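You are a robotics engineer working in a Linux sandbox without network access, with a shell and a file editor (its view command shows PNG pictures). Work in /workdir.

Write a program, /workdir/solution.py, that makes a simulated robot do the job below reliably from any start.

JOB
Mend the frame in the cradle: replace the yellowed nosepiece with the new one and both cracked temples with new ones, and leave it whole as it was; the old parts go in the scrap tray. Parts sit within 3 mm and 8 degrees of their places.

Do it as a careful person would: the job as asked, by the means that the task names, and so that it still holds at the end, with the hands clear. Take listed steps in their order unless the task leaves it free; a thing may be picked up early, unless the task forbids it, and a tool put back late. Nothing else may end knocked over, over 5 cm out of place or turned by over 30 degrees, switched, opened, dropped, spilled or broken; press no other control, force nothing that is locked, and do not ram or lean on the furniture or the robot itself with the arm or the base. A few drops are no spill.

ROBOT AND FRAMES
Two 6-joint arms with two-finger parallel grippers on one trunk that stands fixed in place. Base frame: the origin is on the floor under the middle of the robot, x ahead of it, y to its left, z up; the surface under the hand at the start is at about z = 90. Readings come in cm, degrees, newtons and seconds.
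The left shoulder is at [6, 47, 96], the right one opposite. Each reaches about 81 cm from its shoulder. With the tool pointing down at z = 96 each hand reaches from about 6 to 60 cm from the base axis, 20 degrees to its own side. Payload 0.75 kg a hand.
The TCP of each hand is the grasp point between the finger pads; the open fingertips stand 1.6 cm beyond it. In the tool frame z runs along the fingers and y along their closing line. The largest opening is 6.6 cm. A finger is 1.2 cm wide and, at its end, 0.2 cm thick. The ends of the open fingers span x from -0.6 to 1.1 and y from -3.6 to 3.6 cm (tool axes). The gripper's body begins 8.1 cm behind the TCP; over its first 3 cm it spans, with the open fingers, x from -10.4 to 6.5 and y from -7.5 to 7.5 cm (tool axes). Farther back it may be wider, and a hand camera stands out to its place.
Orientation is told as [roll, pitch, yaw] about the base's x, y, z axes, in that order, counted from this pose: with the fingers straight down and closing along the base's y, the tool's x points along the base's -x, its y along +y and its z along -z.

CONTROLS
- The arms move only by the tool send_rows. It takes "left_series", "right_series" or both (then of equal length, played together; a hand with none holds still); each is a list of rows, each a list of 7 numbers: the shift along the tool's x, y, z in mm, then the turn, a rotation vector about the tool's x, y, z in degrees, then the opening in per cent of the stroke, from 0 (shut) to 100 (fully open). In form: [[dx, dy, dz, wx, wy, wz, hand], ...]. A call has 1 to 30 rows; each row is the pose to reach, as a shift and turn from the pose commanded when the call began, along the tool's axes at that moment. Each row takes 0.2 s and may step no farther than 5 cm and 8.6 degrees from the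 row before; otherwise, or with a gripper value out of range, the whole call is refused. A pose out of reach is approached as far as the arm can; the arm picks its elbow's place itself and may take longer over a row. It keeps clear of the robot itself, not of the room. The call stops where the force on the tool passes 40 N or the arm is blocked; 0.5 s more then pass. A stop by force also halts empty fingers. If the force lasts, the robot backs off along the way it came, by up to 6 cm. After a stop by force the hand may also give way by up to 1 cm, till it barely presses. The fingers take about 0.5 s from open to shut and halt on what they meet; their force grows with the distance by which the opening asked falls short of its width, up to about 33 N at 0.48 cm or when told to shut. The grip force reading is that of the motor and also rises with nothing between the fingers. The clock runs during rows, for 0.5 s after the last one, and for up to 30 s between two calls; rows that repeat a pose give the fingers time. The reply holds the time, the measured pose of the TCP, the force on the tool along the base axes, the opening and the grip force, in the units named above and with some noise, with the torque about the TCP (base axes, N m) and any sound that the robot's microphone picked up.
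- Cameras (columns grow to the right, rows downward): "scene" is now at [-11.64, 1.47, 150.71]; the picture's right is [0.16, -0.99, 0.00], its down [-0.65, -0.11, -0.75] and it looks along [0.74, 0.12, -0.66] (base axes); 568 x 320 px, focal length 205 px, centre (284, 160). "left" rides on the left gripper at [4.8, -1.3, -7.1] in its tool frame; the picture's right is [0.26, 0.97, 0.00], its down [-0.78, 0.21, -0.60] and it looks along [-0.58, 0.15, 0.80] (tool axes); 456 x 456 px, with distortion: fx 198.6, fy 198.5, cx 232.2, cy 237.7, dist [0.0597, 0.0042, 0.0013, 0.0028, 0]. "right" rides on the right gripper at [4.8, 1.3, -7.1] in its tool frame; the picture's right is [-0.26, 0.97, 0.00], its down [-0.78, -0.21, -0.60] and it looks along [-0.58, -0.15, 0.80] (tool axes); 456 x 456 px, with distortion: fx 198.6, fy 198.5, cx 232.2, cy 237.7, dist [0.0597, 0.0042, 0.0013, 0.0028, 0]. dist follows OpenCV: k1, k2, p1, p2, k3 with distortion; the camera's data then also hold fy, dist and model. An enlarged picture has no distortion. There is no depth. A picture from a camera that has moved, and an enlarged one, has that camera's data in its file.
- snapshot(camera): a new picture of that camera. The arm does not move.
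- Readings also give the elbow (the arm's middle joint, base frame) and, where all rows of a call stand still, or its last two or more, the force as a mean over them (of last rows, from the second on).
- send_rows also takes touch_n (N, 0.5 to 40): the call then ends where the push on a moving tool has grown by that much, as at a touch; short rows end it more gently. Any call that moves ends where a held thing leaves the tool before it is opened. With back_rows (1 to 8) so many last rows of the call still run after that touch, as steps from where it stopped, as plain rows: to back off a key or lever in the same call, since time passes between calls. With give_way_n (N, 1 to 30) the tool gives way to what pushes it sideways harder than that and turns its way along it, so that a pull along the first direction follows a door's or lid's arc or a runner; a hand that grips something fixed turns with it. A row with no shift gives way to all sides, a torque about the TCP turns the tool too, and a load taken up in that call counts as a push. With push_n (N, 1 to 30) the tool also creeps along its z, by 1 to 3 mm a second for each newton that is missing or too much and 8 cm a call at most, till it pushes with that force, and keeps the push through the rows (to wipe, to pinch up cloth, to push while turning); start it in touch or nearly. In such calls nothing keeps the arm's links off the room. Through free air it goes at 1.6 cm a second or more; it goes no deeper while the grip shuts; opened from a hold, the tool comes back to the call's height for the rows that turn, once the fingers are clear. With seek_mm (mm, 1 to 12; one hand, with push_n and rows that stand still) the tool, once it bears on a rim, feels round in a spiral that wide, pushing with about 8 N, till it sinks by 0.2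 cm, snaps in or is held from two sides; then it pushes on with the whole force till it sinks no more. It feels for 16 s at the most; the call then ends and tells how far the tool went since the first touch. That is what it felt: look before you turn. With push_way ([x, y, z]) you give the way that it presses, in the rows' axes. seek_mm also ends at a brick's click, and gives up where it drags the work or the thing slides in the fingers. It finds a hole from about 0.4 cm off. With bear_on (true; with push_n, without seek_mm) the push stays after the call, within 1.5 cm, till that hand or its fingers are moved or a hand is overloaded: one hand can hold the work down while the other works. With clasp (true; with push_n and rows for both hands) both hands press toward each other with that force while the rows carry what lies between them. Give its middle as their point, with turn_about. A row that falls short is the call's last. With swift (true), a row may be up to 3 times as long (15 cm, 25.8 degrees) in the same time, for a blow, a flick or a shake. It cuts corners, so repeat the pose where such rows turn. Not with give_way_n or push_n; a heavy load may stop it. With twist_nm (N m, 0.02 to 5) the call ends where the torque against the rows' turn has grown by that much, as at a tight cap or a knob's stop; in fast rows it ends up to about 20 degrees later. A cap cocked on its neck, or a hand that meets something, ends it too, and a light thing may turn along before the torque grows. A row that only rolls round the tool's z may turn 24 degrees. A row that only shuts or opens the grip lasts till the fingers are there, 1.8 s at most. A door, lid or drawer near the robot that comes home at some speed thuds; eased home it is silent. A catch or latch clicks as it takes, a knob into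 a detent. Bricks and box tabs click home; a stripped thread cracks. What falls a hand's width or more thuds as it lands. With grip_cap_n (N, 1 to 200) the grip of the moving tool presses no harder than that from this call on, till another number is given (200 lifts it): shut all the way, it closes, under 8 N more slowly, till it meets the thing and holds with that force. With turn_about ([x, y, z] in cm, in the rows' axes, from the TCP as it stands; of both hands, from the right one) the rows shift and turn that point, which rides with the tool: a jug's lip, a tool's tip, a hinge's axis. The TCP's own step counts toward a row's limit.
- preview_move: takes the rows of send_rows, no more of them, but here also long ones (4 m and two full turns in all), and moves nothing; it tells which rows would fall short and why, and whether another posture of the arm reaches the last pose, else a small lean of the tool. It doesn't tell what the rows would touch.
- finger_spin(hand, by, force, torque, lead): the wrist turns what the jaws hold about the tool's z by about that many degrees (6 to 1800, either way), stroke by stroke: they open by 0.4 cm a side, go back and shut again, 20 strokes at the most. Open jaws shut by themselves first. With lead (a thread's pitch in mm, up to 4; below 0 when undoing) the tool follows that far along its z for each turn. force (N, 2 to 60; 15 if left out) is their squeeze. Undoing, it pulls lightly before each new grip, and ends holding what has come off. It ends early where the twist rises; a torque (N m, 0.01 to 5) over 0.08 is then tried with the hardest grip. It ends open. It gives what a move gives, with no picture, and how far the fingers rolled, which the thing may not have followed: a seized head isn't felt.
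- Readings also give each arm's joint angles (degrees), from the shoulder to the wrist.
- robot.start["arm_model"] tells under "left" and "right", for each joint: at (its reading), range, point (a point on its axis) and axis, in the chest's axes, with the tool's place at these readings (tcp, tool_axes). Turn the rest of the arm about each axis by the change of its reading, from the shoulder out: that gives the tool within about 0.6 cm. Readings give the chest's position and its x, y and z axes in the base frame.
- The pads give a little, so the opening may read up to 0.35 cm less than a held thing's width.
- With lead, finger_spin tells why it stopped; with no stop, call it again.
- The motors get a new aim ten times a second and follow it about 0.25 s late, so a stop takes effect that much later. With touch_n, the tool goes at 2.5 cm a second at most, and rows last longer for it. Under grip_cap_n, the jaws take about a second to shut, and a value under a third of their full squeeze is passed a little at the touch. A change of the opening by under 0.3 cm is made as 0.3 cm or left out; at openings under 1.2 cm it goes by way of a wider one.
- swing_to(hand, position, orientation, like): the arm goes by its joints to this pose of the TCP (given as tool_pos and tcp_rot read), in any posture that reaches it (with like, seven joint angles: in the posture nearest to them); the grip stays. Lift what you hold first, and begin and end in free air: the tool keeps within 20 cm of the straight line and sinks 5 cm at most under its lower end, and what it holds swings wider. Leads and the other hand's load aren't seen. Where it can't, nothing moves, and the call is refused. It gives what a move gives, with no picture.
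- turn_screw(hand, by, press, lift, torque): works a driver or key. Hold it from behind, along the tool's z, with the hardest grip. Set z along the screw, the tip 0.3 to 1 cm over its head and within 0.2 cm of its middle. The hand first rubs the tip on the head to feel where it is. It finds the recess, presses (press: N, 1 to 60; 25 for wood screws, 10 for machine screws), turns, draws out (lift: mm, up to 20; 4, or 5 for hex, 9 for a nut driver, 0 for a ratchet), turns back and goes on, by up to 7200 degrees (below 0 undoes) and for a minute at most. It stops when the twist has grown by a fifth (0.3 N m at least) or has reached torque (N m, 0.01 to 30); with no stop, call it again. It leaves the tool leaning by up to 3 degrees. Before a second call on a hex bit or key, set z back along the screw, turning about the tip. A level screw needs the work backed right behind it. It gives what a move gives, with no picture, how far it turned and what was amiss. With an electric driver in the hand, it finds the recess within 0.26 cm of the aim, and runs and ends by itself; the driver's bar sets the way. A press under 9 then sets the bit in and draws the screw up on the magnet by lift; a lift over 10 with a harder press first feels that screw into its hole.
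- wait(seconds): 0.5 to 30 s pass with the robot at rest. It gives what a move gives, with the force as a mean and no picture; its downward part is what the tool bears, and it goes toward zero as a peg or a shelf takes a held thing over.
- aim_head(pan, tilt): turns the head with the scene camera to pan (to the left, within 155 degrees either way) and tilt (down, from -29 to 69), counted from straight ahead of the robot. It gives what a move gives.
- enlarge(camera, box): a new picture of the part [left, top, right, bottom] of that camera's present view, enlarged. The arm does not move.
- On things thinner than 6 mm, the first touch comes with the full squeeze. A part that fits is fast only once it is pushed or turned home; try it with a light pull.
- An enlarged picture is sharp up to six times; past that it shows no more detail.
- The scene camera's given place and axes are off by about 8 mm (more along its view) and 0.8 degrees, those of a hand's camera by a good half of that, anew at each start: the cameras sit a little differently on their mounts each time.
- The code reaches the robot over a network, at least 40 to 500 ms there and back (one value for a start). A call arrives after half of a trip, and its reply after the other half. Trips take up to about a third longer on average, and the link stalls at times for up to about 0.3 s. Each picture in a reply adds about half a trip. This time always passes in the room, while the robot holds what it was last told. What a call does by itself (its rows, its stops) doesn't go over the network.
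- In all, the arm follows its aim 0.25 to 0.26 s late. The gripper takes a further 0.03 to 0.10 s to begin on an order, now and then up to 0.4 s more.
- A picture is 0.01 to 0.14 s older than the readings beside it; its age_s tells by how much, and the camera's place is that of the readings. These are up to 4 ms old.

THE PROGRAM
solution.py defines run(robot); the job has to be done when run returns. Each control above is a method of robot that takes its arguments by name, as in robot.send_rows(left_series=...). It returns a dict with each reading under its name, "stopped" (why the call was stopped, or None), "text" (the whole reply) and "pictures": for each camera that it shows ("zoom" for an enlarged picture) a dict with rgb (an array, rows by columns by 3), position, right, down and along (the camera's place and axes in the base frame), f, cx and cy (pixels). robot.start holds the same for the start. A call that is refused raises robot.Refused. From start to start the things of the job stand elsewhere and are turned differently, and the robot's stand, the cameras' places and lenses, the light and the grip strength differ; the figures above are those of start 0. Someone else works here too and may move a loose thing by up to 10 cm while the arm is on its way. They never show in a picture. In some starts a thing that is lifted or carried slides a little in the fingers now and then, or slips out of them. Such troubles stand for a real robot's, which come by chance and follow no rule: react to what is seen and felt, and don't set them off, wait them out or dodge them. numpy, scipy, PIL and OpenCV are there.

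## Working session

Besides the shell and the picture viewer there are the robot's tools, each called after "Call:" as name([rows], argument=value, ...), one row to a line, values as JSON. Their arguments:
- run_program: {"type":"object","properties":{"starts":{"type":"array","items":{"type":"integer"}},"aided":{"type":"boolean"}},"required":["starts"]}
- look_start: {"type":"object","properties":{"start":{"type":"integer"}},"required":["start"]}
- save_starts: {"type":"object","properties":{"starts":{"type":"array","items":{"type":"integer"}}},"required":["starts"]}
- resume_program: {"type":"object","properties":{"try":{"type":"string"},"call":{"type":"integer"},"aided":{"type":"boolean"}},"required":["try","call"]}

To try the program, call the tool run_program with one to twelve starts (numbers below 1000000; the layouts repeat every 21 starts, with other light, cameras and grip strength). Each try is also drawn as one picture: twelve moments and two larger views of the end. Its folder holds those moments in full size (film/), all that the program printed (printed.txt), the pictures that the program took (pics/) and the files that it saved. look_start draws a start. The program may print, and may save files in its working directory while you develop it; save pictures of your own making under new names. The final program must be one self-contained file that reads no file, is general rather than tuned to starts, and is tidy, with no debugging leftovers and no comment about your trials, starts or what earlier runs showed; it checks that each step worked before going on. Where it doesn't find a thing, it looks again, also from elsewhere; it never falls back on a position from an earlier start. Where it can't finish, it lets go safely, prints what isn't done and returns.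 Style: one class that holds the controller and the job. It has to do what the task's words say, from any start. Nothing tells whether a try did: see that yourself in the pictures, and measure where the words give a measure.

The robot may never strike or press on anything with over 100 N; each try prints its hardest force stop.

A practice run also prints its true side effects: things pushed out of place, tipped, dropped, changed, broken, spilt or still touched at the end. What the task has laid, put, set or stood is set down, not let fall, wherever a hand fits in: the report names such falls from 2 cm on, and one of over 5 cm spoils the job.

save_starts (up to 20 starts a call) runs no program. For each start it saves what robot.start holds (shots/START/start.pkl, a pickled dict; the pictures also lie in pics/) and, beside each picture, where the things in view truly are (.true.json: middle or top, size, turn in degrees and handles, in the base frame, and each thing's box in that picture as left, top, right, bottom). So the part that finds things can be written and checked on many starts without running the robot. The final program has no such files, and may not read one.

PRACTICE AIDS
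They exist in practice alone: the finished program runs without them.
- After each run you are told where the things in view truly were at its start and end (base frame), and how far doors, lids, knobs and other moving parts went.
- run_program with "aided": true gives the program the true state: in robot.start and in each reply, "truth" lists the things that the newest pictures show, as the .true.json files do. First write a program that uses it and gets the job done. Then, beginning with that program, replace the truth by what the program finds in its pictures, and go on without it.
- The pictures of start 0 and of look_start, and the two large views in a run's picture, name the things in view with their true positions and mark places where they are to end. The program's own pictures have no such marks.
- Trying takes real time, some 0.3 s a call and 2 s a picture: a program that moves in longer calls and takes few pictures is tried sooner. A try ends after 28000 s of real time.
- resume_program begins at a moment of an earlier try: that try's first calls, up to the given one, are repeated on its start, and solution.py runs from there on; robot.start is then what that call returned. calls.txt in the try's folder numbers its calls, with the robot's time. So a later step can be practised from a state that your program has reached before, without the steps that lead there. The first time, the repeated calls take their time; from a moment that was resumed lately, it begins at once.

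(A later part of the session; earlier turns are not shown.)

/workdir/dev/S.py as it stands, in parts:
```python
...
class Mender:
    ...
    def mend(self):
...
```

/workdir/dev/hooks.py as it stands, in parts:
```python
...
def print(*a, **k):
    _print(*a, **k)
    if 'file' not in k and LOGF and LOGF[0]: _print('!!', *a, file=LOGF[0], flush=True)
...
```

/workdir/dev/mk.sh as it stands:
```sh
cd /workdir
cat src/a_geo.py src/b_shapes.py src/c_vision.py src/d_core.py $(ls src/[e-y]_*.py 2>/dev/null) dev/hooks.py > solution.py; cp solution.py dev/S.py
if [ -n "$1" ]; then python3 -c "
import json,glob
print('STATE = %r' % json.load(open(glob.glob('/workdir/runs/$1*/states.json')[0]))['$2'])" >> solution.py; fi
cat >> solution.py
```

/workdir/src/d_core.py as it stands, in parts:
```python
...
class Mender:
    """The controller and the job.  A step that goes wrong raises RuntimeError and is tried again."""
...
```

Call:
run_program(starts=[20,210,211,212,213,214,215,216,217,218,219,220])

```text
start 20: the program ran to its end; ended at 583 s after 484 calls; force stops 0; side effects: none; picture: runs/059_start20/film.png
truly, at the start (base frame, cm): glasses front middle [40.0, -1.0, 91.8], turned -90.0 degrees; new nosepiece middle [49.4, -0.9, 90.6], turned -76.0 degrees; new temple middle [42.5, -19.0, 97.9], turned -93.0 degrees; new temple middle [42.3, -23.8, 97.9], turned -93.0 degrees; cracked temple middle [39.9, 5.4, 98.9], turned -90.0 degrees; cracked temple middle [39.9, -7.3, 98.9], turned -90.0 degrees; scrap tray top [39.5, 17.5, 90.4], turned -90.0 degrees; scrap tray middle [39.5, 17.5, 91.7], turned -90.0 degrees; optical screwdriver middle [54.7, 17.4, 90.5], turned -84.0 degrees; right bench top drawer middle [41.6, -2.0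, 77.3], slid to -0.0 (shut 0.0, open 29.0); spares board middle [38.9, -21.2, 91.7], turned -93.0 degrees; nose pad pliers middle [64.7, 8.1, 90.5], turned 80.0 degrees; black glasses case lid middle [57.0, 36.0, 94.6], turned to -0.0 degrees (shut 0.0, open 105.0); nose pad pliers arm middle [66.7, 7.4, 90.5], turned to -0.0 degrees (shut 0.0, open 25.0); glasses case middle [57.0, 36.0, 91.4], turned -90.0 degrees
truly, at the end (base frame, cm): glasses front middle [39.9, -0.9, 91.8], turned -90.0 degrees; new nosepiece middle [40.1, -0.9, 92.6], turned -90.0 degrees; new temple middle [39.8, 5.4, 98.9], turned -90.0 degrees; new temple middle [39.8, -7.3, 98.9], turned -89.0 degrees; cracked temple middle [39.7, 17.2, 90.6], turned -120.0 degrees; cracked temple middle [40.2, 20.1, 90.9], turned -166.0 degrees; scrap tray top [39.4, 17.7, 90.4], turned -90.0 degrees; spares board middle [38.6, -21.5, 91.7], turned -94.0 degrees; scrap tray middle [39.4, 17.7, 91.7], turned -90.0 degrees; black glasses case lid middle [57.0, 36.0, 94.6], turned to -0.0 degrees (shut 0.0, open 105.0); glasses case middle [57.0, 36.0, 91.4], turned -90.0 degrees; glasses middle [54.0, 57.4, 92.1], turned -84.0 degrees; optical screwdriver middle [54.7, 17.4, 90.5], turned -84.0 degrees
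truly, parts that move: right bench top drawer slides from 0 (shut) to 290 (open) mm: -0 at the start, -0 to -0 on the way, -0 at the end; black glasses case lid turns from 0 (shut) to 105 (open) degrees: -0 at the start, -0 to -0 on the way, -0 at the end; nose pad pliers arm turns from 0 (shut) to 25 (open) degrees: -0 at the start, -0 to -0 on the way, -0 at the end; blue round glasses left temple turns from 85 (shut) to 0 (open) degrees: 0 at the start, 0 to 0 on the way, 0 at the end; right bench third drawer slides from 0 (shut) to 290 (open) mm: 0 at the start, 0 to 0 on the way, 0 at the end; blue round glasses right temple turns from 85 (shut) to 0 (open) degrees: 0 at the start, 0 to 0 on the way, 0 at the end; black round glasses right temple turns from 85 (shut) to 0 (open) degrees: 0 at the start, 0 to 0 on the way, 0 at the end; frame warmer mode dial turns from 0 (shut) to 100 (open) degrees: 0 at the start, 0 to 0 on the way, 0 at the end

start 210: the program ran to its end; ended at 653 s after 597 calls; force stops 0; side effects: none; picture: runs/059_start210/film.png
truly, at the start (base frame, cm): glasses front middle [40.0, -1.0, 91.8], turned -90.0 degrees; new temple middle [39.6, -15.3, 97.9], turned -103.0 degrees; new temple middle [38.5, -19.9, 97.9], turned -103.0 degrees; yellowed nosepiece middle [40.1, -1.0, 92.6], turned -90.0 degrees; cracked temple middle [39.9, 5.3, 98.9], turned -90.0 degrees; cracked temple middle [39.9, -7.4, 98.9], turned -90.0 degrees; scrap tray top [39.5, 17.5, 90.4], turned -90.0 degrees; scrap tray middle [39.5, 17.5, 91.7], turned -90.0 degrees; spares board middle [35.6, -16.8, 91.7], turned -103.0 degrees; optical screwdriver middle [54.7, 17.4, 90.5], turned -84.0 degrees; right bench top drawer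 middle [41.6, -2.0, 77.3], slid to -0.0 (shut 0.0, open 29.0); blue round glasses left temple middle [55.4, -14.5, 92.9], turned to 0.0 degrees (shut 85.0, open 0.0); black glasses case lid middle [57.0, 36.0, 94.6], turned to -0.0 degrees (shut 0.0, open 105.0); nose pad pliers middle [64.7, 8.1, 90.5], turned 80.0 degrees; glasses case middle [57.0, 36.0, 91.4], turned -90.0 degrees
truly, at the end (base frame, cm): glasses front middle [40.0, -1.0, 91.8], turned -90.0 degrees; new nosepiece middle [40.2, -1.0, 92.6], turned -90.0 degrees; new temple middle [39.9, 5.3, 98.9], turned -90.0 degrees; new temple middle [39.9, -7.4, 98.9], turned -90.0 degrees; yellowed nosepiece middle [39.2, 18.3, 91.4], turned -11.0 degrees; cracked temple middle [40.2, 17.3, 90.6], turned 80.0 degrees; cracked temple middle [38.6, 14.7, 90.9], turned 73.0 degrees; scrap tray top [39.4, 17.4, 90.4], turned -90.0 degrees; spares board middle [35.6, -16.8, 91.7], turned -103.0 degrees; scrap tray middle [39.4, 17.4, 91.7], turned -90.0 degrees; black glasses case lid middle [57.0, 36.0, 94.6], turned to -0.0 degrees (shut 0.0, open 105.0); glasses case middle [57.0, 36.0, 91.4], turned -90.0 degrees; glasses middle [54.0, 57.4, 92.1], turned -84.0 degrees; optical screwdriver middle [54.7, 17.4, 90.5], turned -84.0 degrees
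truly, parts that move: right bench top drawer slides from 0 (shut) to 290 (open) mm: -0 at the start, -0 to -0 on the way, -0 at the end; blue round glasses left temple turns from 85 (shut) to 0 (open) degrees: 0 at the start, 0 to 0 on the way, 0 at the end; black glasses case lid turns from 0 (shut) to 105 (open) degrees: -0 at the start, -0 to -0 on the way, -0 at the end; right bench third drawer slides from 0 (shut) to 290 (open) mm: 0 at the start, 0 to 0 on the way, 0 at the end; nose pad pliers arm turns from 0 (shut) to 25 (open) degrees: -0 at the start, -0 to -0 on the way, -0 at the end; blue round glasses right temple turns from 85 (shut) to 0 (open) degrees: 0 at the start, 0 to 0 on the way, 0 at the end; frame warmer mode dial turns from 0 (shut) to 100 (open) degrees: 0 at the start, 0 to 0 on the way, 0 at the end

start 211: the program ran to its end; ended at 617 s after 568 calls; force stops 0; side effects: none; picture: runs/059_start211/film.png
truly, at the start (base frame, cm): glasses front middle [40.0, -1.0, 91.8], turned -90.0 degrees; new nosepiece middle [50.3, -10.8, 90.6], turned 49.0 degrees; new temple middle [37.8, -19.0, 97.9], turned -79.0 degrees; new temple middle [38.7, -23.7, 97.9], turned -79.0 degrees; yellowed nosepiece middle [40.2, -1.0, 92.6], turned -90.0 degrees; cracked temple middle [39.9, 5.4, 98.9], turned -90.0 degrees; cracked temple middle [39.9, -7.3, 98.9], turned -90.0 degrees; scrap tray top [39.5, 17.5, 90.4], turned -90.0 degrees; spares board middle [34.7, -22.0, 91.7], turned -79.0 degrees; scrap tray middle [39.5, 17.5, 91.7], turned -90.0 degrees; blue round glasses left temple middle [55.4, -14.5, 92.9], turned to 0.0 degrees (shut 85.0, open 0.0); optical screwdriver middle [54.7, 17.4, 90.5], turned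 -84.0 degrees; glasses middle [62.0, -22.0, 92.5], turned 0.0 degrees; job tray middle [62.0, -14.0, 92.1], turned 0.0 degrees; right bench top drawer middle [41.6, -2.0, 77.3], slid to -0.0 (shut 0.0, open 29.0); black glasses case lid middle [57.0, 36.0, 94.6], turned to -0.0 degrees (shut 0.0, open 105.0)
truly, at the end (base frame, cm): glasses front middle [40.0, -1.0, 91.8], turned -90.0 degrees; new nosepiece middle [40.1, -1.0, 92.6], turned -91.0 degrees; new temple middle [39.8, 5.4, 98.9], turned -90.0 degrees; new temple middle [39.8, -7.3, 98.9], turned -90.0 degrees; yellowed nosepiece middle [39.4, 19.0, 91.4], turned 24.0 degrees; cracked temple middle [39.9, 18.1, 90.6], turned 78.0 degrees; cracked temple middle [39.2, 15.8, 90.9], turned 75.0 degrees; scrap tray top [39.6, 18.3, 90.4], turned -89.0 degrees; spares board middle [34.7, -21.9, 91.7], turned -79.0 degrees; scrap tray middle [39.6, 18.3, 91.7], turned -89.0 degrees; black glasses case lid middle [57.0, 36.0, 94.6], turned to -0.0 degrees (shut 0.0, open 105.0); glasses case middle [57.0, 36.0, 91.4], turned -90.0 degrees; glasses middle [54.0, 57.4, 92.1], turned -84.0 degrees; optical screwdriver middle [54.7, 17.4, 90.5], turned -84.0 degrees; blue round glasses left temple middle [55.4, -14.5, 92.9], turned to 0.0 degrees (shut 85.0, open 0.0)
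truly, parts that move: blue round glasses left temple turns from 85 (shut) to 0 (open) degrees: 0 at the start, 0 to 0 on the way, 0 at the end; right bench top drawer slides from 0 (shut) to 290 (open) mm: -0 at the start, -0 to -0 on the way, -0 at the end; black glasses case lid turns from 0 (shut) to 105 (open) degrees: -0 at the start, -0 to -0 on the way, -0 at the end; right bench third drawer slides from 0 (shut) to 290 (open) mm: 0 at the start, 0 to 0 on the way, 0 at the end; nose pad pliers arm turns from 0 (shut) to 25 (open) degrees: -0 at the start, -0 to -0 on the way, -0 at the end; blue round glasses right temple turns from 85 (shut) to 0 (open) degrees: 0 at the start, 0 to 0 on the way, 0 at the end; frame warmer mode dial turns from 0 (shut) to 100 (open) degrees: 0 at the start, 0 to 0 on the way, 0 at the end

start 212: the program ran to its end; ended at 672 s after 501 calls; force stops 0; side effects: none; picture: runs/059_start212/film.png
truly, at the start (base frame, cm): glasses front middle [40.0, 19.0, 91.8], turned -90.0 degrees; new nosepiece middle [47.2, 28.2, 90.6], turned -128.0 degrees; new temple middle [44.5, 2.5, 97.9], turned -82.0 degrees; new temple middle [45.2, -2.2, 97.9], turned -82.0 degrees; yellowed nosepiece middle [40.2, 19.0, 92.6], turned -90.0 degrees; cracked temple middle [39.9, 25.4, 98.9], turned -90.0 degrees; cracked temple middle [39.9, 12.7, 98.9], turned -90.0 degrees; scrap tray top [39.5, 37.5, 90.4], turned -90.0 degrees; scrap tray middle [39.5, 37.5, 91.7], turned -90.0 degrees; optical screwdriver middle [54.7, 37.4, 90.5], turned -84.0 degrees; right bench top drawer middle [41.6, 18.0, 77.3], slid to -0.0 (shut 0.0, open 29.0); spares board middle [41.4, -0.3, 91.7], turned -82.0 degrees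; nose pad pliers middle [64.7, 28.1, 90.5], turned 80.0 degrees; black glasses case lid middle [57.0, 56.0, 94.6], turned to -0.0 degrees (shut 0.0, open 105.0); nose pad pliers arm middle [66.7, 27.4, 90.5], turned to -0.0 degrees (shut 0.0, open 25.0); glasses case middle [57.0, 56.0, 91.4], turned -90.0 degrees
truly, at the end (base frame, cm): glasses front middle [40.0, 18.9, 91.8], turned -90.0 degrees; new nosepiece middle [40.2, 18.9, 92.6], turned -89.0 degrees; new temple middle [39.8, 25.3, 98.9], turned -90.0 degrees; new temple middle [39.9, 12.6, 98.9], turned -89.0 degrees; yellowed nosepiece middle [39.5, 37.8, 91.5], turned 89.0 degrees; cracked temple middle [39.1, 36.6, 90.6], turned -93.0 degrees; cracked temple middle [39.7, 40.0, 90.9], turned -107.0 degrees; scrap tray top [39.7, 37.8, 90.4], turned -90.0 degrees; scrap tray middle [39.7, 37.8, 91.7], turned -90.0 degrees; optical screwdriver middle [54.7, 37.4, 90.5], turned -84.0 degrees; black glasses case lid middle [57.0, 56.0, 94.6], turned to -0.0 degrees (shut 0.0, open 105.0)
truly, parts that move: right bench top drawer slides from 0 (shut) to 290 (open) mm: -0 at the start, -0 to -0 on the way, -0 at the end; black glasses case lid turns from 0 (shut) to 105 (open) degrees: -0 at the start, -0 to -0 on the way, -0 at the end; nose pad pliers arm turns from 0 (shut) to 25 (open) degrees: -0 at the start, -0 to -0 on the way, -0 at the end; blue round glasses left temple turns from 85 (shut) to 0 (open) degrees: 0 at the start, 0 to 0 on the way, 0 at the end; right bench third drawer slides from 0 (shut) to 290 (open) mm: 0 at the start, 0 to 0 on the way, 0 at the end; blue round glasses right temple turns from 85 (shut) to 0 (open) degrees: 0 at the start, 0 to 0 on the way, 0 at the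 end; frame warmer mode dial turns from 0 (shut) to 100 (open) degrees: 0 at the start, 0 to 0 on the way, 0 at the end

start 213: the program ran to its end; ended at 574 s after 481 calls; force stops 0; side effects: none; picture: runs/059_start213/film.png
truly, at the start (base frame, cm): glasses front middle [40.0, -1.0, 91.8], turned -90.0 degrees; new nosepiece middle [29.0, -25.9, 90.6], turned -151.0 degrees; new temple middle [47.2, -18.2, 97.9], turned -94.0 degrees; new temple middle [46.9, -22.9, 97.9], turned -94.0 degrees; cracked temple middle [39.9, 5.3, 98.9], turned -90.0 degrees; cracked temple middle [39.9, -7.4, 98.9], turned -90.0 degrees; scrap tray top [39.5, 17.5, 90.4], turned -90.0 degrees; scrap tray middle [39.5, 17.5, 91.7], turned -90.0 degrees; optical screwdriver middle [54.7, 17.4, 90.5], turned -84.0 degrees; right bench top drawer middle [41.6, -2.0, 77.3], slid to -0.0 (shut 0.0, open 29.0); spares board middle [43.5, -20.3, 91.7], turned -94.0 degrees; blue round glasses left temple middle [55.4, -14.5, 92.9], turned to 0.0 degrees (shut 85.0, open 0.0); black glasses case lid middle [57.0, 36.0, 94.6], turned to -0.0 degrees (shut 0.0, open 105.0); nose pad pliers middle [64.7, 8.1, 90.5], turned 80.0 degrees; glasses case middle [57.0, 36.0, 91.4], turned -90.0 degrees; nose pad pliers arm middle [66.7, 7.4, 90.5], turned to -0.0 degrees (shut 0.0, open 25.0)
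truly, at the end (base frame, cm): glasses front middle [40.0, -0.9, 91.8], turned -90.0 degrees; new nosepiece middle [40.2, -0.9, 92.6], turned -90.0 degrees; new temple middle [39.8, 5.4, 98.9], turned -89.0 degrees; new temple middle [39.9, -7.3, 98.9], turned -90.0 degrees; yellowed nosepiece middle [39.5, 17.7, 91.3], turned 80.0 degrees; cracked temple middle [39.7, 17.5, 90.6], turned 93.0 degrees; cracked temple middle [40.4, 19.1, 91.8], turned 97.0 degrees; scrap tray top [39.4, 18.0, 90.4], turned -90.0 degrees; scrap tray middle [39.4, 18.0, 91.7], turned -90.0 degrees; spares board middle [43.5, -20.4, 91.7], turned -94.0 degrees; black glasses case lid middle [57.0, 36.0, 94.6], turned to -0.0 degrees (shut 0.0, open 105.0); glasses case middle [57.0, 36.0, 91.4], turned -90.0 degrees; glasses middle [54.0, 57.4, 92.1], turned -84.0 degrees; optical screwdriver middle [54.7, 17.4, 90.5], turned -84.0 degrees
truly, parts that move: right bench top drawer slides from 0 (shut) to 290 (open) mm: -0 at the start, -0 to -0 on the way, -0 at the end; blue round glasses left temple turns from 85 (shut) to 0 (open) degrees: 0 at the start, 0 to 0 on the way, 0 at the end; black glasses case lid turns from 0 (shut) to 105 (open) degrees: -0 at the start, -0 to -0 on the way, -0 at the end; nose pad pliers arm turns from 0 (shut) to 25 (open) degrees: -0 at the start, -0 to -0 on the way, -0 at the end; right bench third drawer slides from 0 (shut) to 290 (open) mm: 0 at the start, 0 to 0 on the way, 0 at the end; black round glasses right temple turns from 85 (shut) to 0 (open) degrees: 0 at the start, 0 to 0 on the way, 0 at the end; blue round glasses right temple turns from 85 (shut) to 0 (open) degrees: 0 at the start, 0 to 0 on the way, 0 at the end; frame warmer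 mode dial turns from 0 (shut) to 100 (open) degrees: 0 at the start, 0 to 0 on the way, 0 at the end

start 214: the program ran to its end; ended at 719 s after 531 calls; force stops 0; side effects: none; picture: runs/059_start214/film.png
truly, at the start (base frame, cm): glasses front middle [40.0, 19.0, 91.8], turned -90.0 degrees; new nosepiece middle [29.2, 7.8, 90.6], turned 122.0 degrees; new temple middle [43.6, 5.4, 97.9], turned -81.0 degrees; new temple middle [44.4, 0.6, 97.9], turned -81.0 degrees; yellowed nosepiece middle [40.2, 19.0, 92.6], turned -90.0 degrees; cracked temple middle [39.9, 25.4, 98.9], turned -90.0 degrees; cracked temple middle [39.9, 12.7, 98.9], turned -90.0 degrees; scrap tray top [39.5, 37.5, 90.4], turned -90.0 degrees; scrap tray middle [39.5, 37.5, 91.7], turned -90.0 degrees; optical screwdriver middle [54.7, 37.4, 90.5], turned -84.0 degrees; black glasses case lid middle [57.0, 56.0, 94.6], turned to -0.0 degrees (shut 0.0, open 105.0); glasses case middle [57.0, 56.0, 91.4], turned -90.0 degrees; nose pad pliers middle [64.7, 28.1, 90.5], turned 80.0 degrees; glasses middle [54.0, 77.4, 92.1], turned -84.0 degrees; frame warmer mode dial middle [73.8, 51.0, 95.8], turned to 0.0 degrees (shut 0.0, open 100.0); nose pad pliers arm middle [66.7, 27.4, 90.5], turned to -0.0 degrees (shut 0.0, open 25.0)
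truly, at the end (base frame, cm): glasses front middle [39.9, 19.0, 91.8], turned -90.0 degrees; new nosepiece middle [40.1, 19.0, 92.6], turned -90.0 degrees; new temple middle [39.8, 25.3, 98.9], turned -90.0 degrees; new temple middle [39.8, 12.6, 98.9], turned -90.0 degrees; yellowed nosepiece middle [38.9, 37.7, 91.1], turned -92.0 degrees; cracked temple middle [38.8, 38.0, 90.6], turned 48.0 degrees; cracked temple middle [38.7, 35.0, 90.9], turned 37.0 degrees; scrap tray top [39.0, 37.6, 90.4], turned -90.0 degrees; scrap tray middle [39.0, 37.6, 91.7], turned -90.0 degrees; optical screwdriver middle [54.7, 37.4, 90.5], turned -84.0 degrees; black glasses case lid middle [57.0, 56.0, 94.6], turned to -0.0 degrees (shut 0.0, open 105.0)
truly, parts that move: black glasses case lid turns from 0 (shut) to 105 (open) degrees: -0 at the start, -0 to -0 on the way, -0 at the end; frame warmer mode dial turns from 0 (shut) to 100 (open) degrees: 0 at the start, 0 to 0 on the way, 0 at the end; nose pad pliers arm turns from 0 (shut) to 25 (open) degrees: -0 at the start, -0 to -0 on the way, -0 at the end; right bench top drawer slides from 0 (shut) to 290 (open) mm: -0 at the start, -0 to -0 on the way, -0 at the end; blue round glasses left temple turns from 85 (shut) to 0 (open) degrees: 0 at the start, 0 to 0 on the way, 0 at the end; right bench third drawer slides from 0 (shut) to 290 (open) mm: 0 at the start, 0 to 0 on the way, 0 at the end; blue round glasses right temple turns from 85 (shut) to 0 (open) degrees: 0 at the start, 0 to 0 on the way, 0 at the end

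start 215: the program ran to its end; ended at 682 s after 548 calls; force stops 0; side effects: none; picture: runs/059_start215/film.png
truly, at the start (base frame, cm): glasses front middle [40.0, -1.0, 91.8], turned -90.0 degrees; new nosepiece middle [30.0, -17.0, 90.6], turned 85.0 degrees; new temple middle [43.7, -19.7, 97.9], turned -94.0 degrees; new temple middle [43.3, -24.5, 97.9], turned -94.0 degrees; yellowed nosepiece middle [40.2, -1.0, 92.6], turned -90.0 degrees; cracked temple middle [39.9, 5.4, 98.9], turned -90.0 degrees; cracked temple middle [39.9, -7.3, 98.9], turned -90.0 degrees; scrap tray top [39.5, 17.5, 90.4], turned -90.0 degrees; scrap tray middle [39.5, 17.5, 91.7], turned -90.0 degrees; optical screwdriver middle [54.7, 17.4, 90.5], turned -84.0 degrees; right bench top drawer middle [41.6, -2.0, 77.3], slid to -0.0 (shut 0.0, open 29.0); spares board middle [39.9, -21.8, 91.7], turned -94.0 degrees; blue round glasses left temple middle [55.4, -14.5, 92.9], turned to 0.0 degrees (shut 85.0, open 0.0); nose pad pliers middle [64.7, 8.1, 90.5], turned 80.0 degrees; black glasses case lid middle [57.0, 36.0, 94.6], turned to -0.0 degrees (shut 0.0, open 105.0); nose pad pliers arm middle [66.7, 7.4, 90.5], turned to -0.0 degrees (shut 0.0, open 25.0)
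truly, at the end (base frame, cm): glasses front middle [40.0, -0.9, 91.8], turned -89.0 degrees; new nosepiece middle [40.2, -0.9, 92.6], turned -89.0 degrees; new temple middle [39.8, 5.4, 98.9], turned -89.0 degrees; new temple middle [40.0, -7.3, 98.9], turned -90.0 degrees; yellowed nosepiece middle [39.5, 16.5, 91.2], turned 81.0 degrees; cracked temple middle [39.1, 17.3, 90.6], turned -90.0 degrees; cracked temple middle [39.8, 20.4, 90.9], turned -107.0 degrees; scrap tray top [39.4, 17.6, 90.4], turned -90.0 degrees; spares board middle [39.9, -21.8, 91.7], turned -94.0 degrees; scrap tray middle [39.4, 17.6, 91.7], turned -90.0 degrees; black glasses case lid middle [57.0, 36.0, 94.6], turned to -0.0 degrees (shut 0.0, open 105.0); glasses case middle [57.0, 36.0, 91.4], turned -90.0 degrees; glasses middle [54.0, 57.4, 92.1], turned -84.0 degrees; optical screwdriver middle [54.7, 17.4, 90.5], turned -84.0 degrees; blue round glasses left temple middle [55.4, -14.5, 92.9], turned to 0.0 degrees (shut 85.0, open 0.0)
truly, parts that move: right bench top drawer slides from 0 (shut) to 290 (open) mm: -0 at the start, -0 to -0 on the way, -0 at the end; blue round glasses left temple turns from 85 (shut) to 0 (open) degrees: 0 at the start, 0 to 0 on the way, 0 at the end; black glasses case lid turns from 0 (shut) to 105 (open) degrees: -0 at the start, -0 to -0 on the way, -0 at the end; nose pad pliers arm turns from 0 (shut) to 25 (open) degrees: -0 at the start, -0 to -0 on the way, -0 at the end; right bench third drawer slides from 0 (shut) to 290 (open) mm: 0 at the start, 0 to 0 on the way, 0 at the end; black round glasses right temple turns from 85 (shut) to 0 (open) degrees: 0 at the start, 0 to 0 on the way, 0 at the end; blue round glasses right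 temple turns from 85 (shut) to 0 (open) degrees: 0 at the start, 0 to 0 on the way, 0 at the end

start 216: the program ran to its end; ended at 666 s after 567 calls; force stops 0; side effects: none; picture: runs/059_start216/film.png
truly, at the start (base frame, cm): glasses front middle [45.0, 19.0, 91.8], turned -90.0 degrees; new nosepiece middle [35.3, 17.3, 90.6], turned -32.0 degrees; new temple middle [44.3, 5.3, 97.9], turned -84.0 degrees; new temple middle [44.8, 0.5, 97.9], turned -84.0 degrees; cracked temple middle [44.9, 25.4, 98.9], turned -90.0 degrees; cracked temple middle [44.9, 12.7, 98.9], turned -90.0 degrees; scrap tray top [44.5, 37.5, 90.4], turned -90.0 degrees; scrap tray middle [44.5, 37.5, 91.7], turned -90.0 degrees; spares board middle [41.0, 2.5, 91.7], turned -84.0 degrees; optical screwdriver middle [59.7, 37.4, 90.5], turned -84.0 degrees; right bench top drawer middle [46.6, 18.0, 77.3], slid to -0.0 (shut 0.0, open 29.0)
truly, at the end (base frame, cm): glasses front middle [45.0, 18.9, 91.8], turned -90.0 degrees; new nosepiece middle [45.2, 18.9, 92.6], turned -91.0 degrees; new temple middle [45.0, 25.3, 98.9], turned -90.0 degrees; new temple middle [44.8, 12.6, 98.9], turned -90.0 degrees; yellowed nosepiece middle [44.5, 37.6, 91.1], turned 89.0 degrees; cracked temple middle [44.8, 37.6, 90.6], turned 150.0 degrees; cracked temple middle [44.7, 40.0, 90.6], turned 160.0 degrees; scrap tray top [44.5, 37.6, 90.4], turned -90.0 degrees; scrap tray middle [44.5, 37.6, 91.7], turned -90.0 degrees; optical screwdriver middle [59.7, 37.4, 90.5], turned -84.0 degrees
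truly, parts that move: right bench top drawer slides from 0 (shut) to 290 (open) mm: -0 at the start, -0 to -0 on the way, -0 at the end; blue round glasses left temple turns from 85 (shut) to 0 (open) degrees: 0 at the start, 0 to 0 on the way, 0 at the end; right bench third drawer slides from 0 (shut) to 290 (open) mm: 0 at the start, 0 to 0 on the way, 0 at the end; nose pad pliers arm turns from 0 (shut) to 25 (open) degrees: -0 at the start, -0 to -0 on the way, -0 at the end; blue round glasses right temple turns from 85 (shut) to 0 (open) degrees: 0 at the start, 0 to 0 on the way, 0 at the end; black glasses case lid turns from 0 (shut) to 105 (open) degrees: -0 at the start, -0 to -0 on the way, -0 at the end; frame warmer mode dial turns from 0 (shut) to 100 (open) degrees: 0 at the start, 0 to 0 on the way, 0 at the end
the right hand doesn't get to its place

start 217: the program ran to its end; ended at 720 s after 666 calls; force stops 0; side effects: none; picture: runs/059_start217/film.png
truly, at the start (base frame, cm): glasses front middle [40.0, 19.0, 91.8], turned -90.0 degrees; new nosepiece middle [41.5, -6.3, 90.6], turned 78.0 degrees; new temple middle [38.6, 3.0, 97.9], turned -90.0 degrees; new temple middle [38.6, -1.8, 97.9], turned -90.0 degrees; yellowed nosepiece middle [40.2, 19.0, 92.6], turned -90.0 degrees; cracked temple middle [39.9, 25.4, 98.9], turned -90.0 degrees; cracked temple middle [39.9, 12.7, 98.9], turned -90.0 degrees; scrap tray top [39.5, 37.5, 90.4], turned -90.0 degrees; scrap tray middle [39.5, 37.5, 91.7], turned -90.0 degrees; spares board middle [35.0, 0.6, 91.7], turned -90.0 degrees; blue round glasses left temple middle [55.4, 5.5, 92.9], turned to 0.0 degrees (shut 85.0, open 0.0); optical screwdriver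 middle [54.7, 37.4, 90.5], turned -84.0 degrees; right bench top drawer middle [41.6, 18.0, 77.3], slid to -0.0 (shut 0.0, open 29.0)
truly, at the end (base frame, cm): glasses front middle [40.0, 18.9, 91.8], turned -91.0 degrees; new nosepiece middle [40.2, 18.9, 92.6], turned -91.0 degrees; new temple middle [40.0, 25.3, 98.9], turned -89.0 degrees; new temple middle [39.8, 12.6, 98.9], turned -91.0 degrees; yellowed nosepiece middle [39.3, 37.9, 91.2], turned 91.0 degrees; cracked temple middle [39.5, 38.1, 90.6], turned -103.0 degrees; cracked temple middle [39.5, 35.6, 90.9], turned 40.0 degrees; scrap tray top [39.5, 37.7, 90.4], turned -90.0 degrees; scrap tray middle [39.5, 37.7, 91.7], turned -90.0 degrees; optical screwdriver middle [54.7, 37.4, 90.5], turned -84.0 degrees; black glasses case lid middle [57.0, 56.0, 94.6], turned to -0.0 degrees (shut 0.0, open 105.0)
truly, parts that move: blue round glasses left temple turns from 85 (shut) to 0 (open) degrees: 0 at the start, 0 to 0 on the way, 0 at the end; right bench top drawer slides from 0 (shut) to 290 (open) mm: -0 at the start, -0 to -0 on the way, -0 at the end; black glasses case lid turns from 0 (shut) to 105 (open) degrees: -0 at the start, -0 to -0 on the way, -0 at the end; right bench third drawer slides from 0 (shut) to 290 (open) mm: 0 at the start, 0 to 0 on the way, 0 at the end; blue round glasses right temple turns from 85 (shut) to 0 (open) degrees: 0 at the start, 0 to 0 on the way, 0 at the end; nose pad pliers arm turns from 0 (shut) to 25 (open) degrees: -0 at the start, -0 to -0 on the way, -0 at the end
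the right hand doesn't get to its place

start 218: the program ran to its end; ended at 547 s after 504 calls; force stops 0; side effects: none; picture: runs/059_start218/film.png
truly, at the start (base frame, cm): glasses front middle [40.0, 9.0, 91.8], turned -90.0 degrees; new temple middle [42.3, -7.7, 97.9], turned -79.0 degrees; new temple middle [43.2, -12.4, 97.9], turned -79.0 degrees; yellowed nosepiece middle [40.2, 9.0, 92.6], turned -90.0 degrees; cracked temple middle [39.9, 15.4, 98.9], turned -90.0 degrees; cracked temple middle [39.9, 2.7, 98.9], turned -90.0 degrees; scrap tray top [39.5, 27.5, 90.4], turned -90.0 degrees; scrap tray middle [39.5, 27.5, 91.7], turned -90.0 degrees; optical screwdriver middle [54.7, 27.4, 90.5], turned -84.0 degrees; black glasses case lid middle [57.0, 46.0, 94.6], turned to -0.0 degrees (shut 0.0, open 105.0); glasses case middle [57.0, 46.0, 91.4], turned -90.0 degrees; nose pad pliers middle [64.7, 18.1, 90.5], turned 80.0 degrees; right bench top drawer middle [41.6, 8.0, 77.3], slid to -0.0 (shut 0.0, open 29.0); nose pad pliers arm middle [66.7, 17.4, 90.5], turned to -0.0 degrees (shut 0.0, open 25.0); spares board middle [39.3, -10.7, 91.7], turned -79.0 degrees
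truly, at the end (base frame, cm): glasses front middle [40.0, 9.1, 91.8], turned -91.0 degrees; new nosepiece middle [40.2, 9.1, 92.6], turned -91.0 degrees; new temple middle [40.0, 15.4, 98.9], turned -89.0 degrees; new temple middle [39.8, 2.7, 98.9], turned -89.0 degrees; yellowed nosepiece middle [39.6, 26.8, 91.3], turned 76.0 degrees; cracked temple middle [40.1, 26.7, 90.6], turned 74.0 degrees; cracked temple middle [39.5, 29.4, 90.9], turned -139.0 degrees; scrap tray top [39.4, 26.9, 90.4], turned -90.0 degrees; scrap tray middle [39.4, 26.9, 91.7], turned -90.0 degrees; black glasses case lid middle [57.0, 46.0, 94.6], turned to -0.0 degrees (shut 0.0, open 105.0); optical screwdriver middle [54.7, 27.4, 90.5], turned -84.0 degrees; spares board middle [39.2, -10.6, 91.7], turned -79.0 degrees; glasses case middle [57.0, 46.0, 91.4], turned -90.0 degrees
truly, parts that move: black glasses case lid turns from 0 (shut) to 105 (open) degrees: -0 at the start, -0 to -0 on the way, -0 at the end; right bench top drawer slides from 0 (shut) to 290 (open) mm: -0 at the start, -0 to -0 on the way, -0 at the end; nose pad pliers arm turns from 0 (shut) to 25 (open) degrees: -0 at the start, -0 to -0 on the way, -0 at the end; blue round glasses left temple turns from 85 (shut) to 0 (open) degrees: 0 at the start, 0 to 0 on the way, 0 at the end; right bench third drawer slides from 0 (shut) to 290 (open) mm: 0 at the start, 0 to 0 on the way, 0 at the end; blue round glasses right temple turns from 85 (shut) to 0 (open) degrees: 0 at the start, 0 to 0 on the way, 0 at the end; frame warmer mode dial turns from 0 (shut) to 100 (open) degrees: 0 at the start, 0 to 0 on the way, 0 at the end

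start 219: the program ran to its end; ended at 732 s after 579 calls; force stops 0; side effects: none; picture: runs/059_start219/film.png
truly, at the start (base frame, cm): glasses front middle [40.0, -1.0, 91.8], turned -90.0 degrees; new temple middle [38.6, -18.6, 97.9], turned -80.0 degrees; new temple middle [39.4, -23.3, 97.9], turned -80.0 degrees; cracked temple middle [39.9, 5.4, 98.9], turned -90.0 degrees; cracked temple middle [39.9, -7.3, 98.9], turned -90.0 degrees; scrap tray top [39.5, 17.5, 90.4], turned -90.0 degrees; scrap tray middle [39.5, 17.5, 91.7], turned -90.0 degrees; optical screwdriver middle [54.7, 17.4, 90.5], turned -84.0 degrees; right bench top drawer middle [41.6, -2.0, 77.3], slid to -0.0 (shut 0.0, open 29.0); spares board middle [35.5, -21.6, 91.7], turned -80.0 degrees; black glasses case lid middle [57.0, 36.0, 94.6], turned to -0.0 degrees (shut 0.0, open 105.0); nose pad pliers middle [64.7, 8.1, 90.5], turned 80.0 degrees; glasses case middle [57.0, 36.0, 91.4], turned -90.0 degrees
truly, at the end (base frame, cm): glasses front middle [40.0, -1.1, 91.8], turned -89.0 degrees; new nosepiece middle [40.1, -1.1, 92.6], turned -89.0 degrees; new temple middle [39.7, 5.3, 98.9], turned -90.0 degrees; new temple middle [40.0, -7.4, 98.9], turned -89.0 degrees; yellowed nosepiece middle [39.3, 17.3, 91.2], turned -108.0 degrees; cracked temple middle [39.1, 18.6, 90.6], turned -53.0 degrees; cracked temple middle [39.5, 19.6, 91.1], turned 72.0 degrees; scrap tray top [39.2, 17.2, 90.4], turned -90.0 degrees; spares board middle [35.5, -21.7, 91.7], turned -80.0 degrees; scrap tray middle [39.2, 17.2, 91.7], turned -90.0 degrees; black glasses case lid middle [57.0, 36.0, 94.6], turned to -0.0 degrees (shut 0.0, open 105.0);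 glasses case middle [57.0, 36.0, 91.4], turned -90.0 degrees; glasses middle [54.0, 57.4, 92.1], turned -84.0 degrees; optical screwdriver middle [54.7, 17.4, 90.5], turned -84.0 degrees
truly, parts that move: right bench top drawer slides from 0 (shut) to 290 (open) mm: -0 at the start, -0 to -0 on the way, -0 at the end; black glasses case lid turns from 0 (shut) to 105 (open) degrees: -0 at the start, -0 to -0 on the way, -0 at the end; blue round glasses left temple turns from 85 (shut) to 0 (open) degrees: 0 at the start, 0 to 0 on the way, 0 at the end; right bench third drawer slides from 0 (shut) to 290 (open) mm: 0 at the start, 0 to 0 on the way, 0 at the end; nose pad pliers arm turns from 0 (shut) to 25 (open) degrees: -0 at the start, -0 to -0 on the way, -0 at the end; blue round glasses right temple turns from 85 (shut) to 0 (open) degrees: 0 at the start, 0 to 0 on the way, 0 at the end; frame warmer mode dial turns from 0 (shut) to 100 (open) degrees: 0 at the start, 0 to 0 on the way, 0 at the end

start 220: the program ran to its end; ended at 623 s after 498 calls; force stops 0; side effects: none; picture: runs/059_start220/film.png
truly, at the start (base frame, cm): glasses front middle [40.0, -1.0, 91.8], turned -90.0 degrees; new nosepiece middle [28.2, -1.5, 90.6], turned -15.0 degrees; new temple middle [43.9, -16.9, 97.9], turned -78.0 degrees; new temple middle [44.9, -21.6, 97.9], turned -78.0 degrees; yellowed nosepiece middle [40.2, -1.0, 92.6], turned -90.0 degrees; cracked temple middle [39.9, 5.4, 98.9], turned -90.0 degrees; cracked temple middle [39.9, -7.3, 98.9], turned -90.0 degrees; scrap tray top [39.5, 17.5, 90.4], turned -90.0 degrees; scrap tray middle [39.5, 17.5, 91.7], turned -90.0 degrees; optical screwdriver middle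 [54.7, 17.4, 90.5], turned -84.0 degrees; spares board middle [40.9, -19.9, 91.7], turned -78.0 degrees; right bench top drawer middle [41.6, -2.0, 77.3], slid to -0.0 (shut 0.0, open 29.0); blue round glasses left temple middle [55.4, -14.5, 92.9], turned to 0.0 degrees (shut 85.0, open 0.0); nose pad pliers middle [64.7, 8.1, 90.5], turned 80.0 degrees; black glasses case lid middle [57.0, 36.0, 94.6], turned to -0.0 degrees (shut 0.0, open 105.0); nose pad pliers arm middle [66.7, 7.4, 90.5], turned to -0.0 degrees (shut 0.0, open 25.0)
truly, at the end (base frame, cm): glasses front middle [40.0, -1.0, 91.8], turned -89.0 degrees; new nosepiece middle [40.1, -1.0, 92.6], turned -90.0 degrees; new temple middle [39.7, 5.4, 98.9], turned -90.0 degrees; new temple middle [40.0, -7.3, 98.9], turned -89.0 degrees; yellowed nosepiece middle [39.5, 16.8, 91.5], turned 80.0 degrees; cracked temple middle [39.8, 17.4, 90.6], turned 76.0 degrees; cracked temple middle [39.5, 19.4, 90.9], turned -129.0 degrees; scrap tray top [39.4, 16.8, 90.4], turned -90.0 degrees; spares board middle [40.8, -20.1, 91.7], turned -79.0 degrees; scrap tray middle [39.4, 16.8, 91.7], turned -90.0 degrees; black glasses case lid middle [57.0, 36.0, 94.6], turned to -0.0 degrees (shut 0.0, open 105.0); glasses case middle [57.0, 36.0, 91.4], turned -90.0 degrees; glasses middle [54.0, 57.4, 92.1], turned -84.0 degrees; optical screwdriver middle [54.7, 17.4, 90.5], turned -84.0 degrees
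truly, parts that move: right bench top drawer slides from 0 (shut) to 290 (open) mm: -0 at the start, -0 to -0 on the way, -0 at the end; blue round glasses left temple turns from 85 (shut) to 0 (open) degrees: 0 at the start, 0 to 0 on the way, 0 at the end; black glasses case lid turns from 0 (shut) to 105 (open) degrees: -0 at the start, -0 to -0 on the way, -0 at the end; nose pad pliers arm turns from 0 (shut) to 25 (open) degrees: -0 at the start, -0 to -0 on the way, -0 at the end; right bench third drawer slides from 0 (shut) to 290 (open) mm: 0 at the start, 0 to 0 on the way, 0 at the end; blue round glasses right temple turns from 85 (shut) to 0 (open) degrees: 0 at the start, 0 to 0 on the way, 0 at the end; black round glasses right temple turns from 85 (shut) to 0 (open) degrees: 0 at the start, 0 to 0 on the way, 0 at the end; frame warmer mode dial turns from 0 (shut) to 100 (open) degrees: 0 at the start, 0 to 0 on the way, 0 at the end
```

View /workdir/runs/059_start20/film.png

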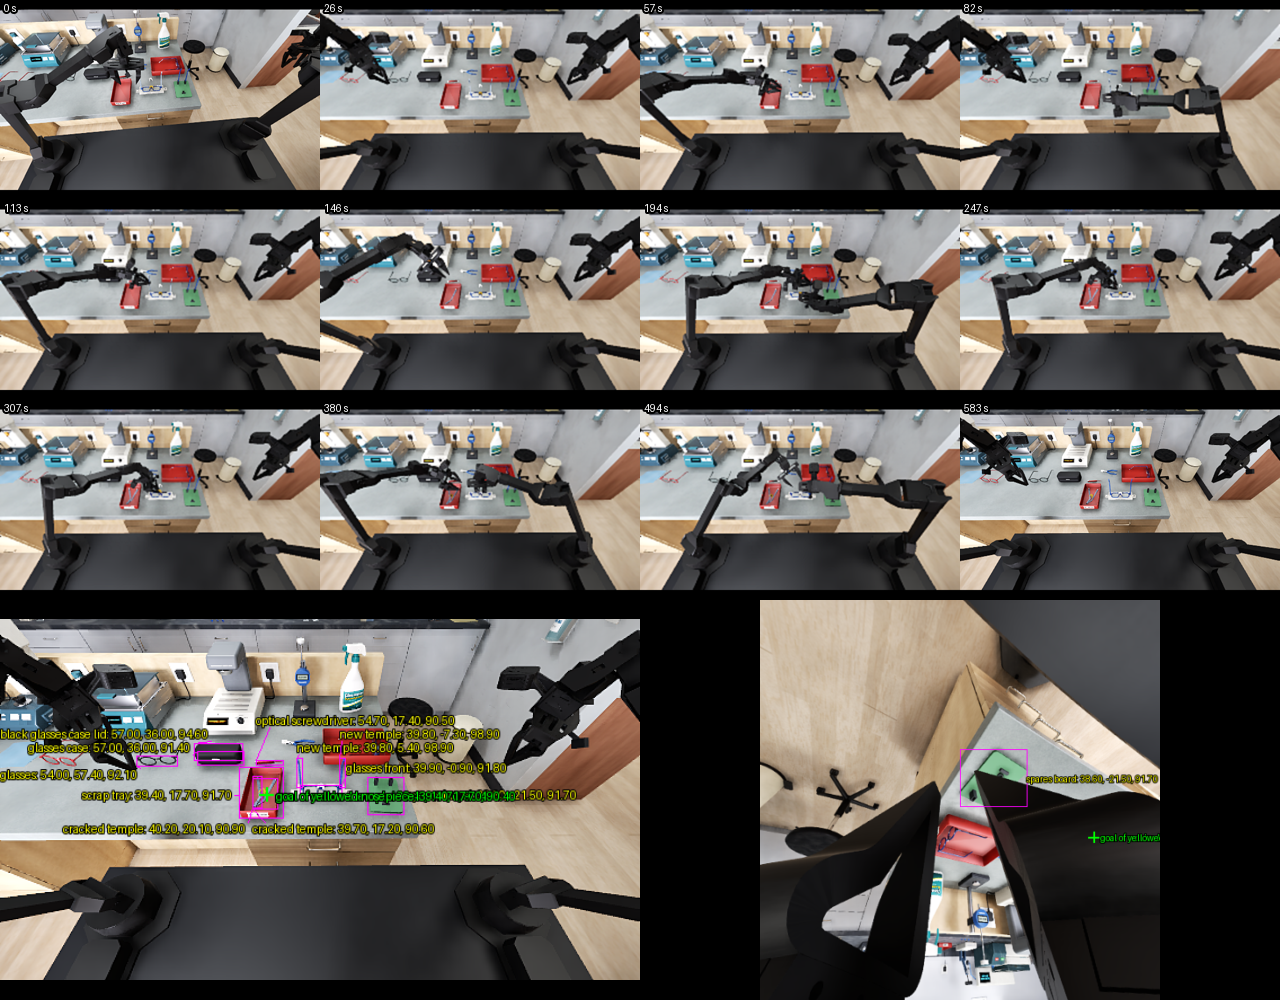

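```bash
cd /workdir; ls runs/059_start20 runs/059_start20/film; ls runs/059_start20/pics | tail -12; for s in 216 217; do cat runs/059_start$s/printed.txt; done; python3 dev/rep.py 58; grep -l "doesn't get to its place" runs/0[45]*/printed.txt
```

```text
runs/059_start20:
calls.txt
film
film.png
pics
printed.txt
solution.py

runs/059_start20/film:
00_0s.png
01_26s.png
02_57s.png
03_82s.png
04_113s.png
05_146s.png
06_194s.png
07_247s.png
08_307s.png
09_380s.png
10_494s.png
11_583s.png
514_zoom.json
514_zoom.png
515_zoom.json
515_zoom.png
516_zoom.json
516_zoom.png
517_zoom.json
517_zoom.png
528_zoom.json
528_zoom.png
529_zoom.json
529_zoom.png
the right hand doesn't get to its place
the right hand doesn't get to its place
058_start201 |pull:l,lv1.2 g0.73 pop@6 [!! FAKE scrap tray (-1.951332186256324, -4.9600595830566325)] (no tray#74) (no tray#75) drop0.3 |pull:l,lv1.3 g0.67 pop@8 drop0.8 |pull:l,lv1.6 g1.96 pop@-28 drop0.8 [!! FAKE new nosepiece (0, np.int64(-7))] (no nosepiece#236) (no nosepiece#243) (no nosepiece#252) (no nosepiece#257) g1.74 |pick#291 ins(4)#329 snap@-18 [!! FAKE spares board (4.588218665588537, -4.983970960484518)] [!! the spares board has been moved] g0.31 |pick#411 snap@-9 ins(4)#447 g0.31 |pick#483 snap@-9 ins(7)#551 END 555 calls cpu 49
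058_start202 |pull:l,lv1.2 g0.76 pop@10 [!! FAKE scrap tray (2.249949076497045, 6.724884058838318)] (no tray#81) drop0.6 |pull:l,lv1.4 g0.65 pop@-19 drop0.6 |pull:l,lv1.8 g1.96 pop@10 drop0.4 [!! FAKE new nosepiece (0, np.int64(7))] (no nosepiece#255) (no nosepiece#264) g1.84 |pick#291 ins(4)#341 snap@-15 [!! FAKE spares board (5.772527999703934, -5.306542778631872)] [!! the spares board has been moved] g0.32 |pick#408 snap@-6 ins(4)#456 g0.32 |pick#487 snap@-6 ins(5)#530 END 535 calls cpu 49
058_start203 |pull:l,lv1.9 g0.86 pop@6 [!! FAKE scrap tray (-3.0426821169956177, 5.4999684137192455)] (no tray#90) drop0.9 |pull:l,lv1.4 g0.65 pop@-13 drop0.7 |pull:l,lv1.7 g1.98 pop@10 drop0.3 [!! FAKE new nosepiece (0, np.int64(-7))] (no nosepiece#273) (no nosepiece#286) g1.76 |pick#310 ins(4)#365 snap@-18 [!! FAKE spares board (-3.2965943117982284, -5.840813930124772)] [!! the spares board has been moved] g0.32 |pick#447 snap@-6 ins(4)#494 g0.32 |pick#535 snap@-3 ins(6)#601 END 606 calls cpu 38
058_start208 |pull:l,lv1.5 g0.81 pop@4 [!! FAKE scrap tray (-1.934653199883317, -3.7626598298678475)] (no tray#90) drop0.5 |pull:l,lv1.4 g0.65 pop@4 drop0.8 |pull:l,lv1.7 g1.98 pop@-26 drop0.2 [!! FAKE new nosepiece (0, np.int64(7))] (no nosepiece#259) (no nosepiece#261) (no nosepiece#266) (no nosepiece#267) (no nosepiece#269) (no nosepiece#270) (no nosepiece#272) (no nosepiece#274) [!! the new nosepiece isn't where it was seen] g1.83 |pick#322 aside g1.71 |pick#368 ins(4)#409 snap@-15 [!! FAKE spares board (-0.06543859852206424, -6.935904176287346)] [!! the spares board has been moved] g0.81 |pick#486 snap@-9 ins(4)#535 g0.81 |pick#573 snap@-12 ins(4)#618 END 625 calls cpu 74
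runs/040_start81/printed.txt
runs/041_start86/printed.txt
runs/059_start216/printed.txt
runs/059_start217/printed.txt
```

```bash
cd /workdir && python3 - <<'E'
from PIL import Image
im=Image.open('runs/059_start20/film/11_583s.png'); print(im.size)
w,h=im.size
im.crop((int(w*.34),int(h*.34),int(w*.66),int(h*.58))).resize((1092,462),Image.LANCZOS).save('dev/end20.png')
E
sed -n 120,140p dev/hooks.py; bash dev/mk.sh <<'E'
def test(robot): Mender(robot).mend()
E
```

```text
(640, 400)
wrap('line', lambda m, r, a, goal, *k, **kk: LINES.append('    line %d miss %s dq %s lead %s slack %s F %s' % (m.ncall, put(m.hand(a), FINGERTIP) - put(goal, FINGERTIP), m.joints(a) - joints_for(a, goal), a.lead, a.slack, m.now[a.name + '_ft_force'])))
_settle = Mender.settle
def settle(self, *a, **k):
    try: return _settle(self, *a, **k)
    except RuntimeError:
        for l in LINES[-4:]: log(l)
        raise
Mender.settle = settle
wrap('check_frame', lambda m, r: log('  astray', m.ncall, r, '%.2f %.2f' % m.astray))

def fumble(m, arm, offset):
    """Test aid: carry the part by an offset, open and shut the fingers behind the program's back."""
    m.park(arm.other); m.travel(arm, shift(offset) @ m.hand(arm))
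    m.robot.send_rows(**{arm.name + '_series': [[0] * 6 + [60]] * 4}); m.robot.send_rows(**{arm.name + '_series': [[0] * 6 + [60]] * 2})
    m.ncall += 2
    try: m.send(arm, [np.eye(4)] * 3)
    except RuntimeError as e: print(e)
    m.recover()
```

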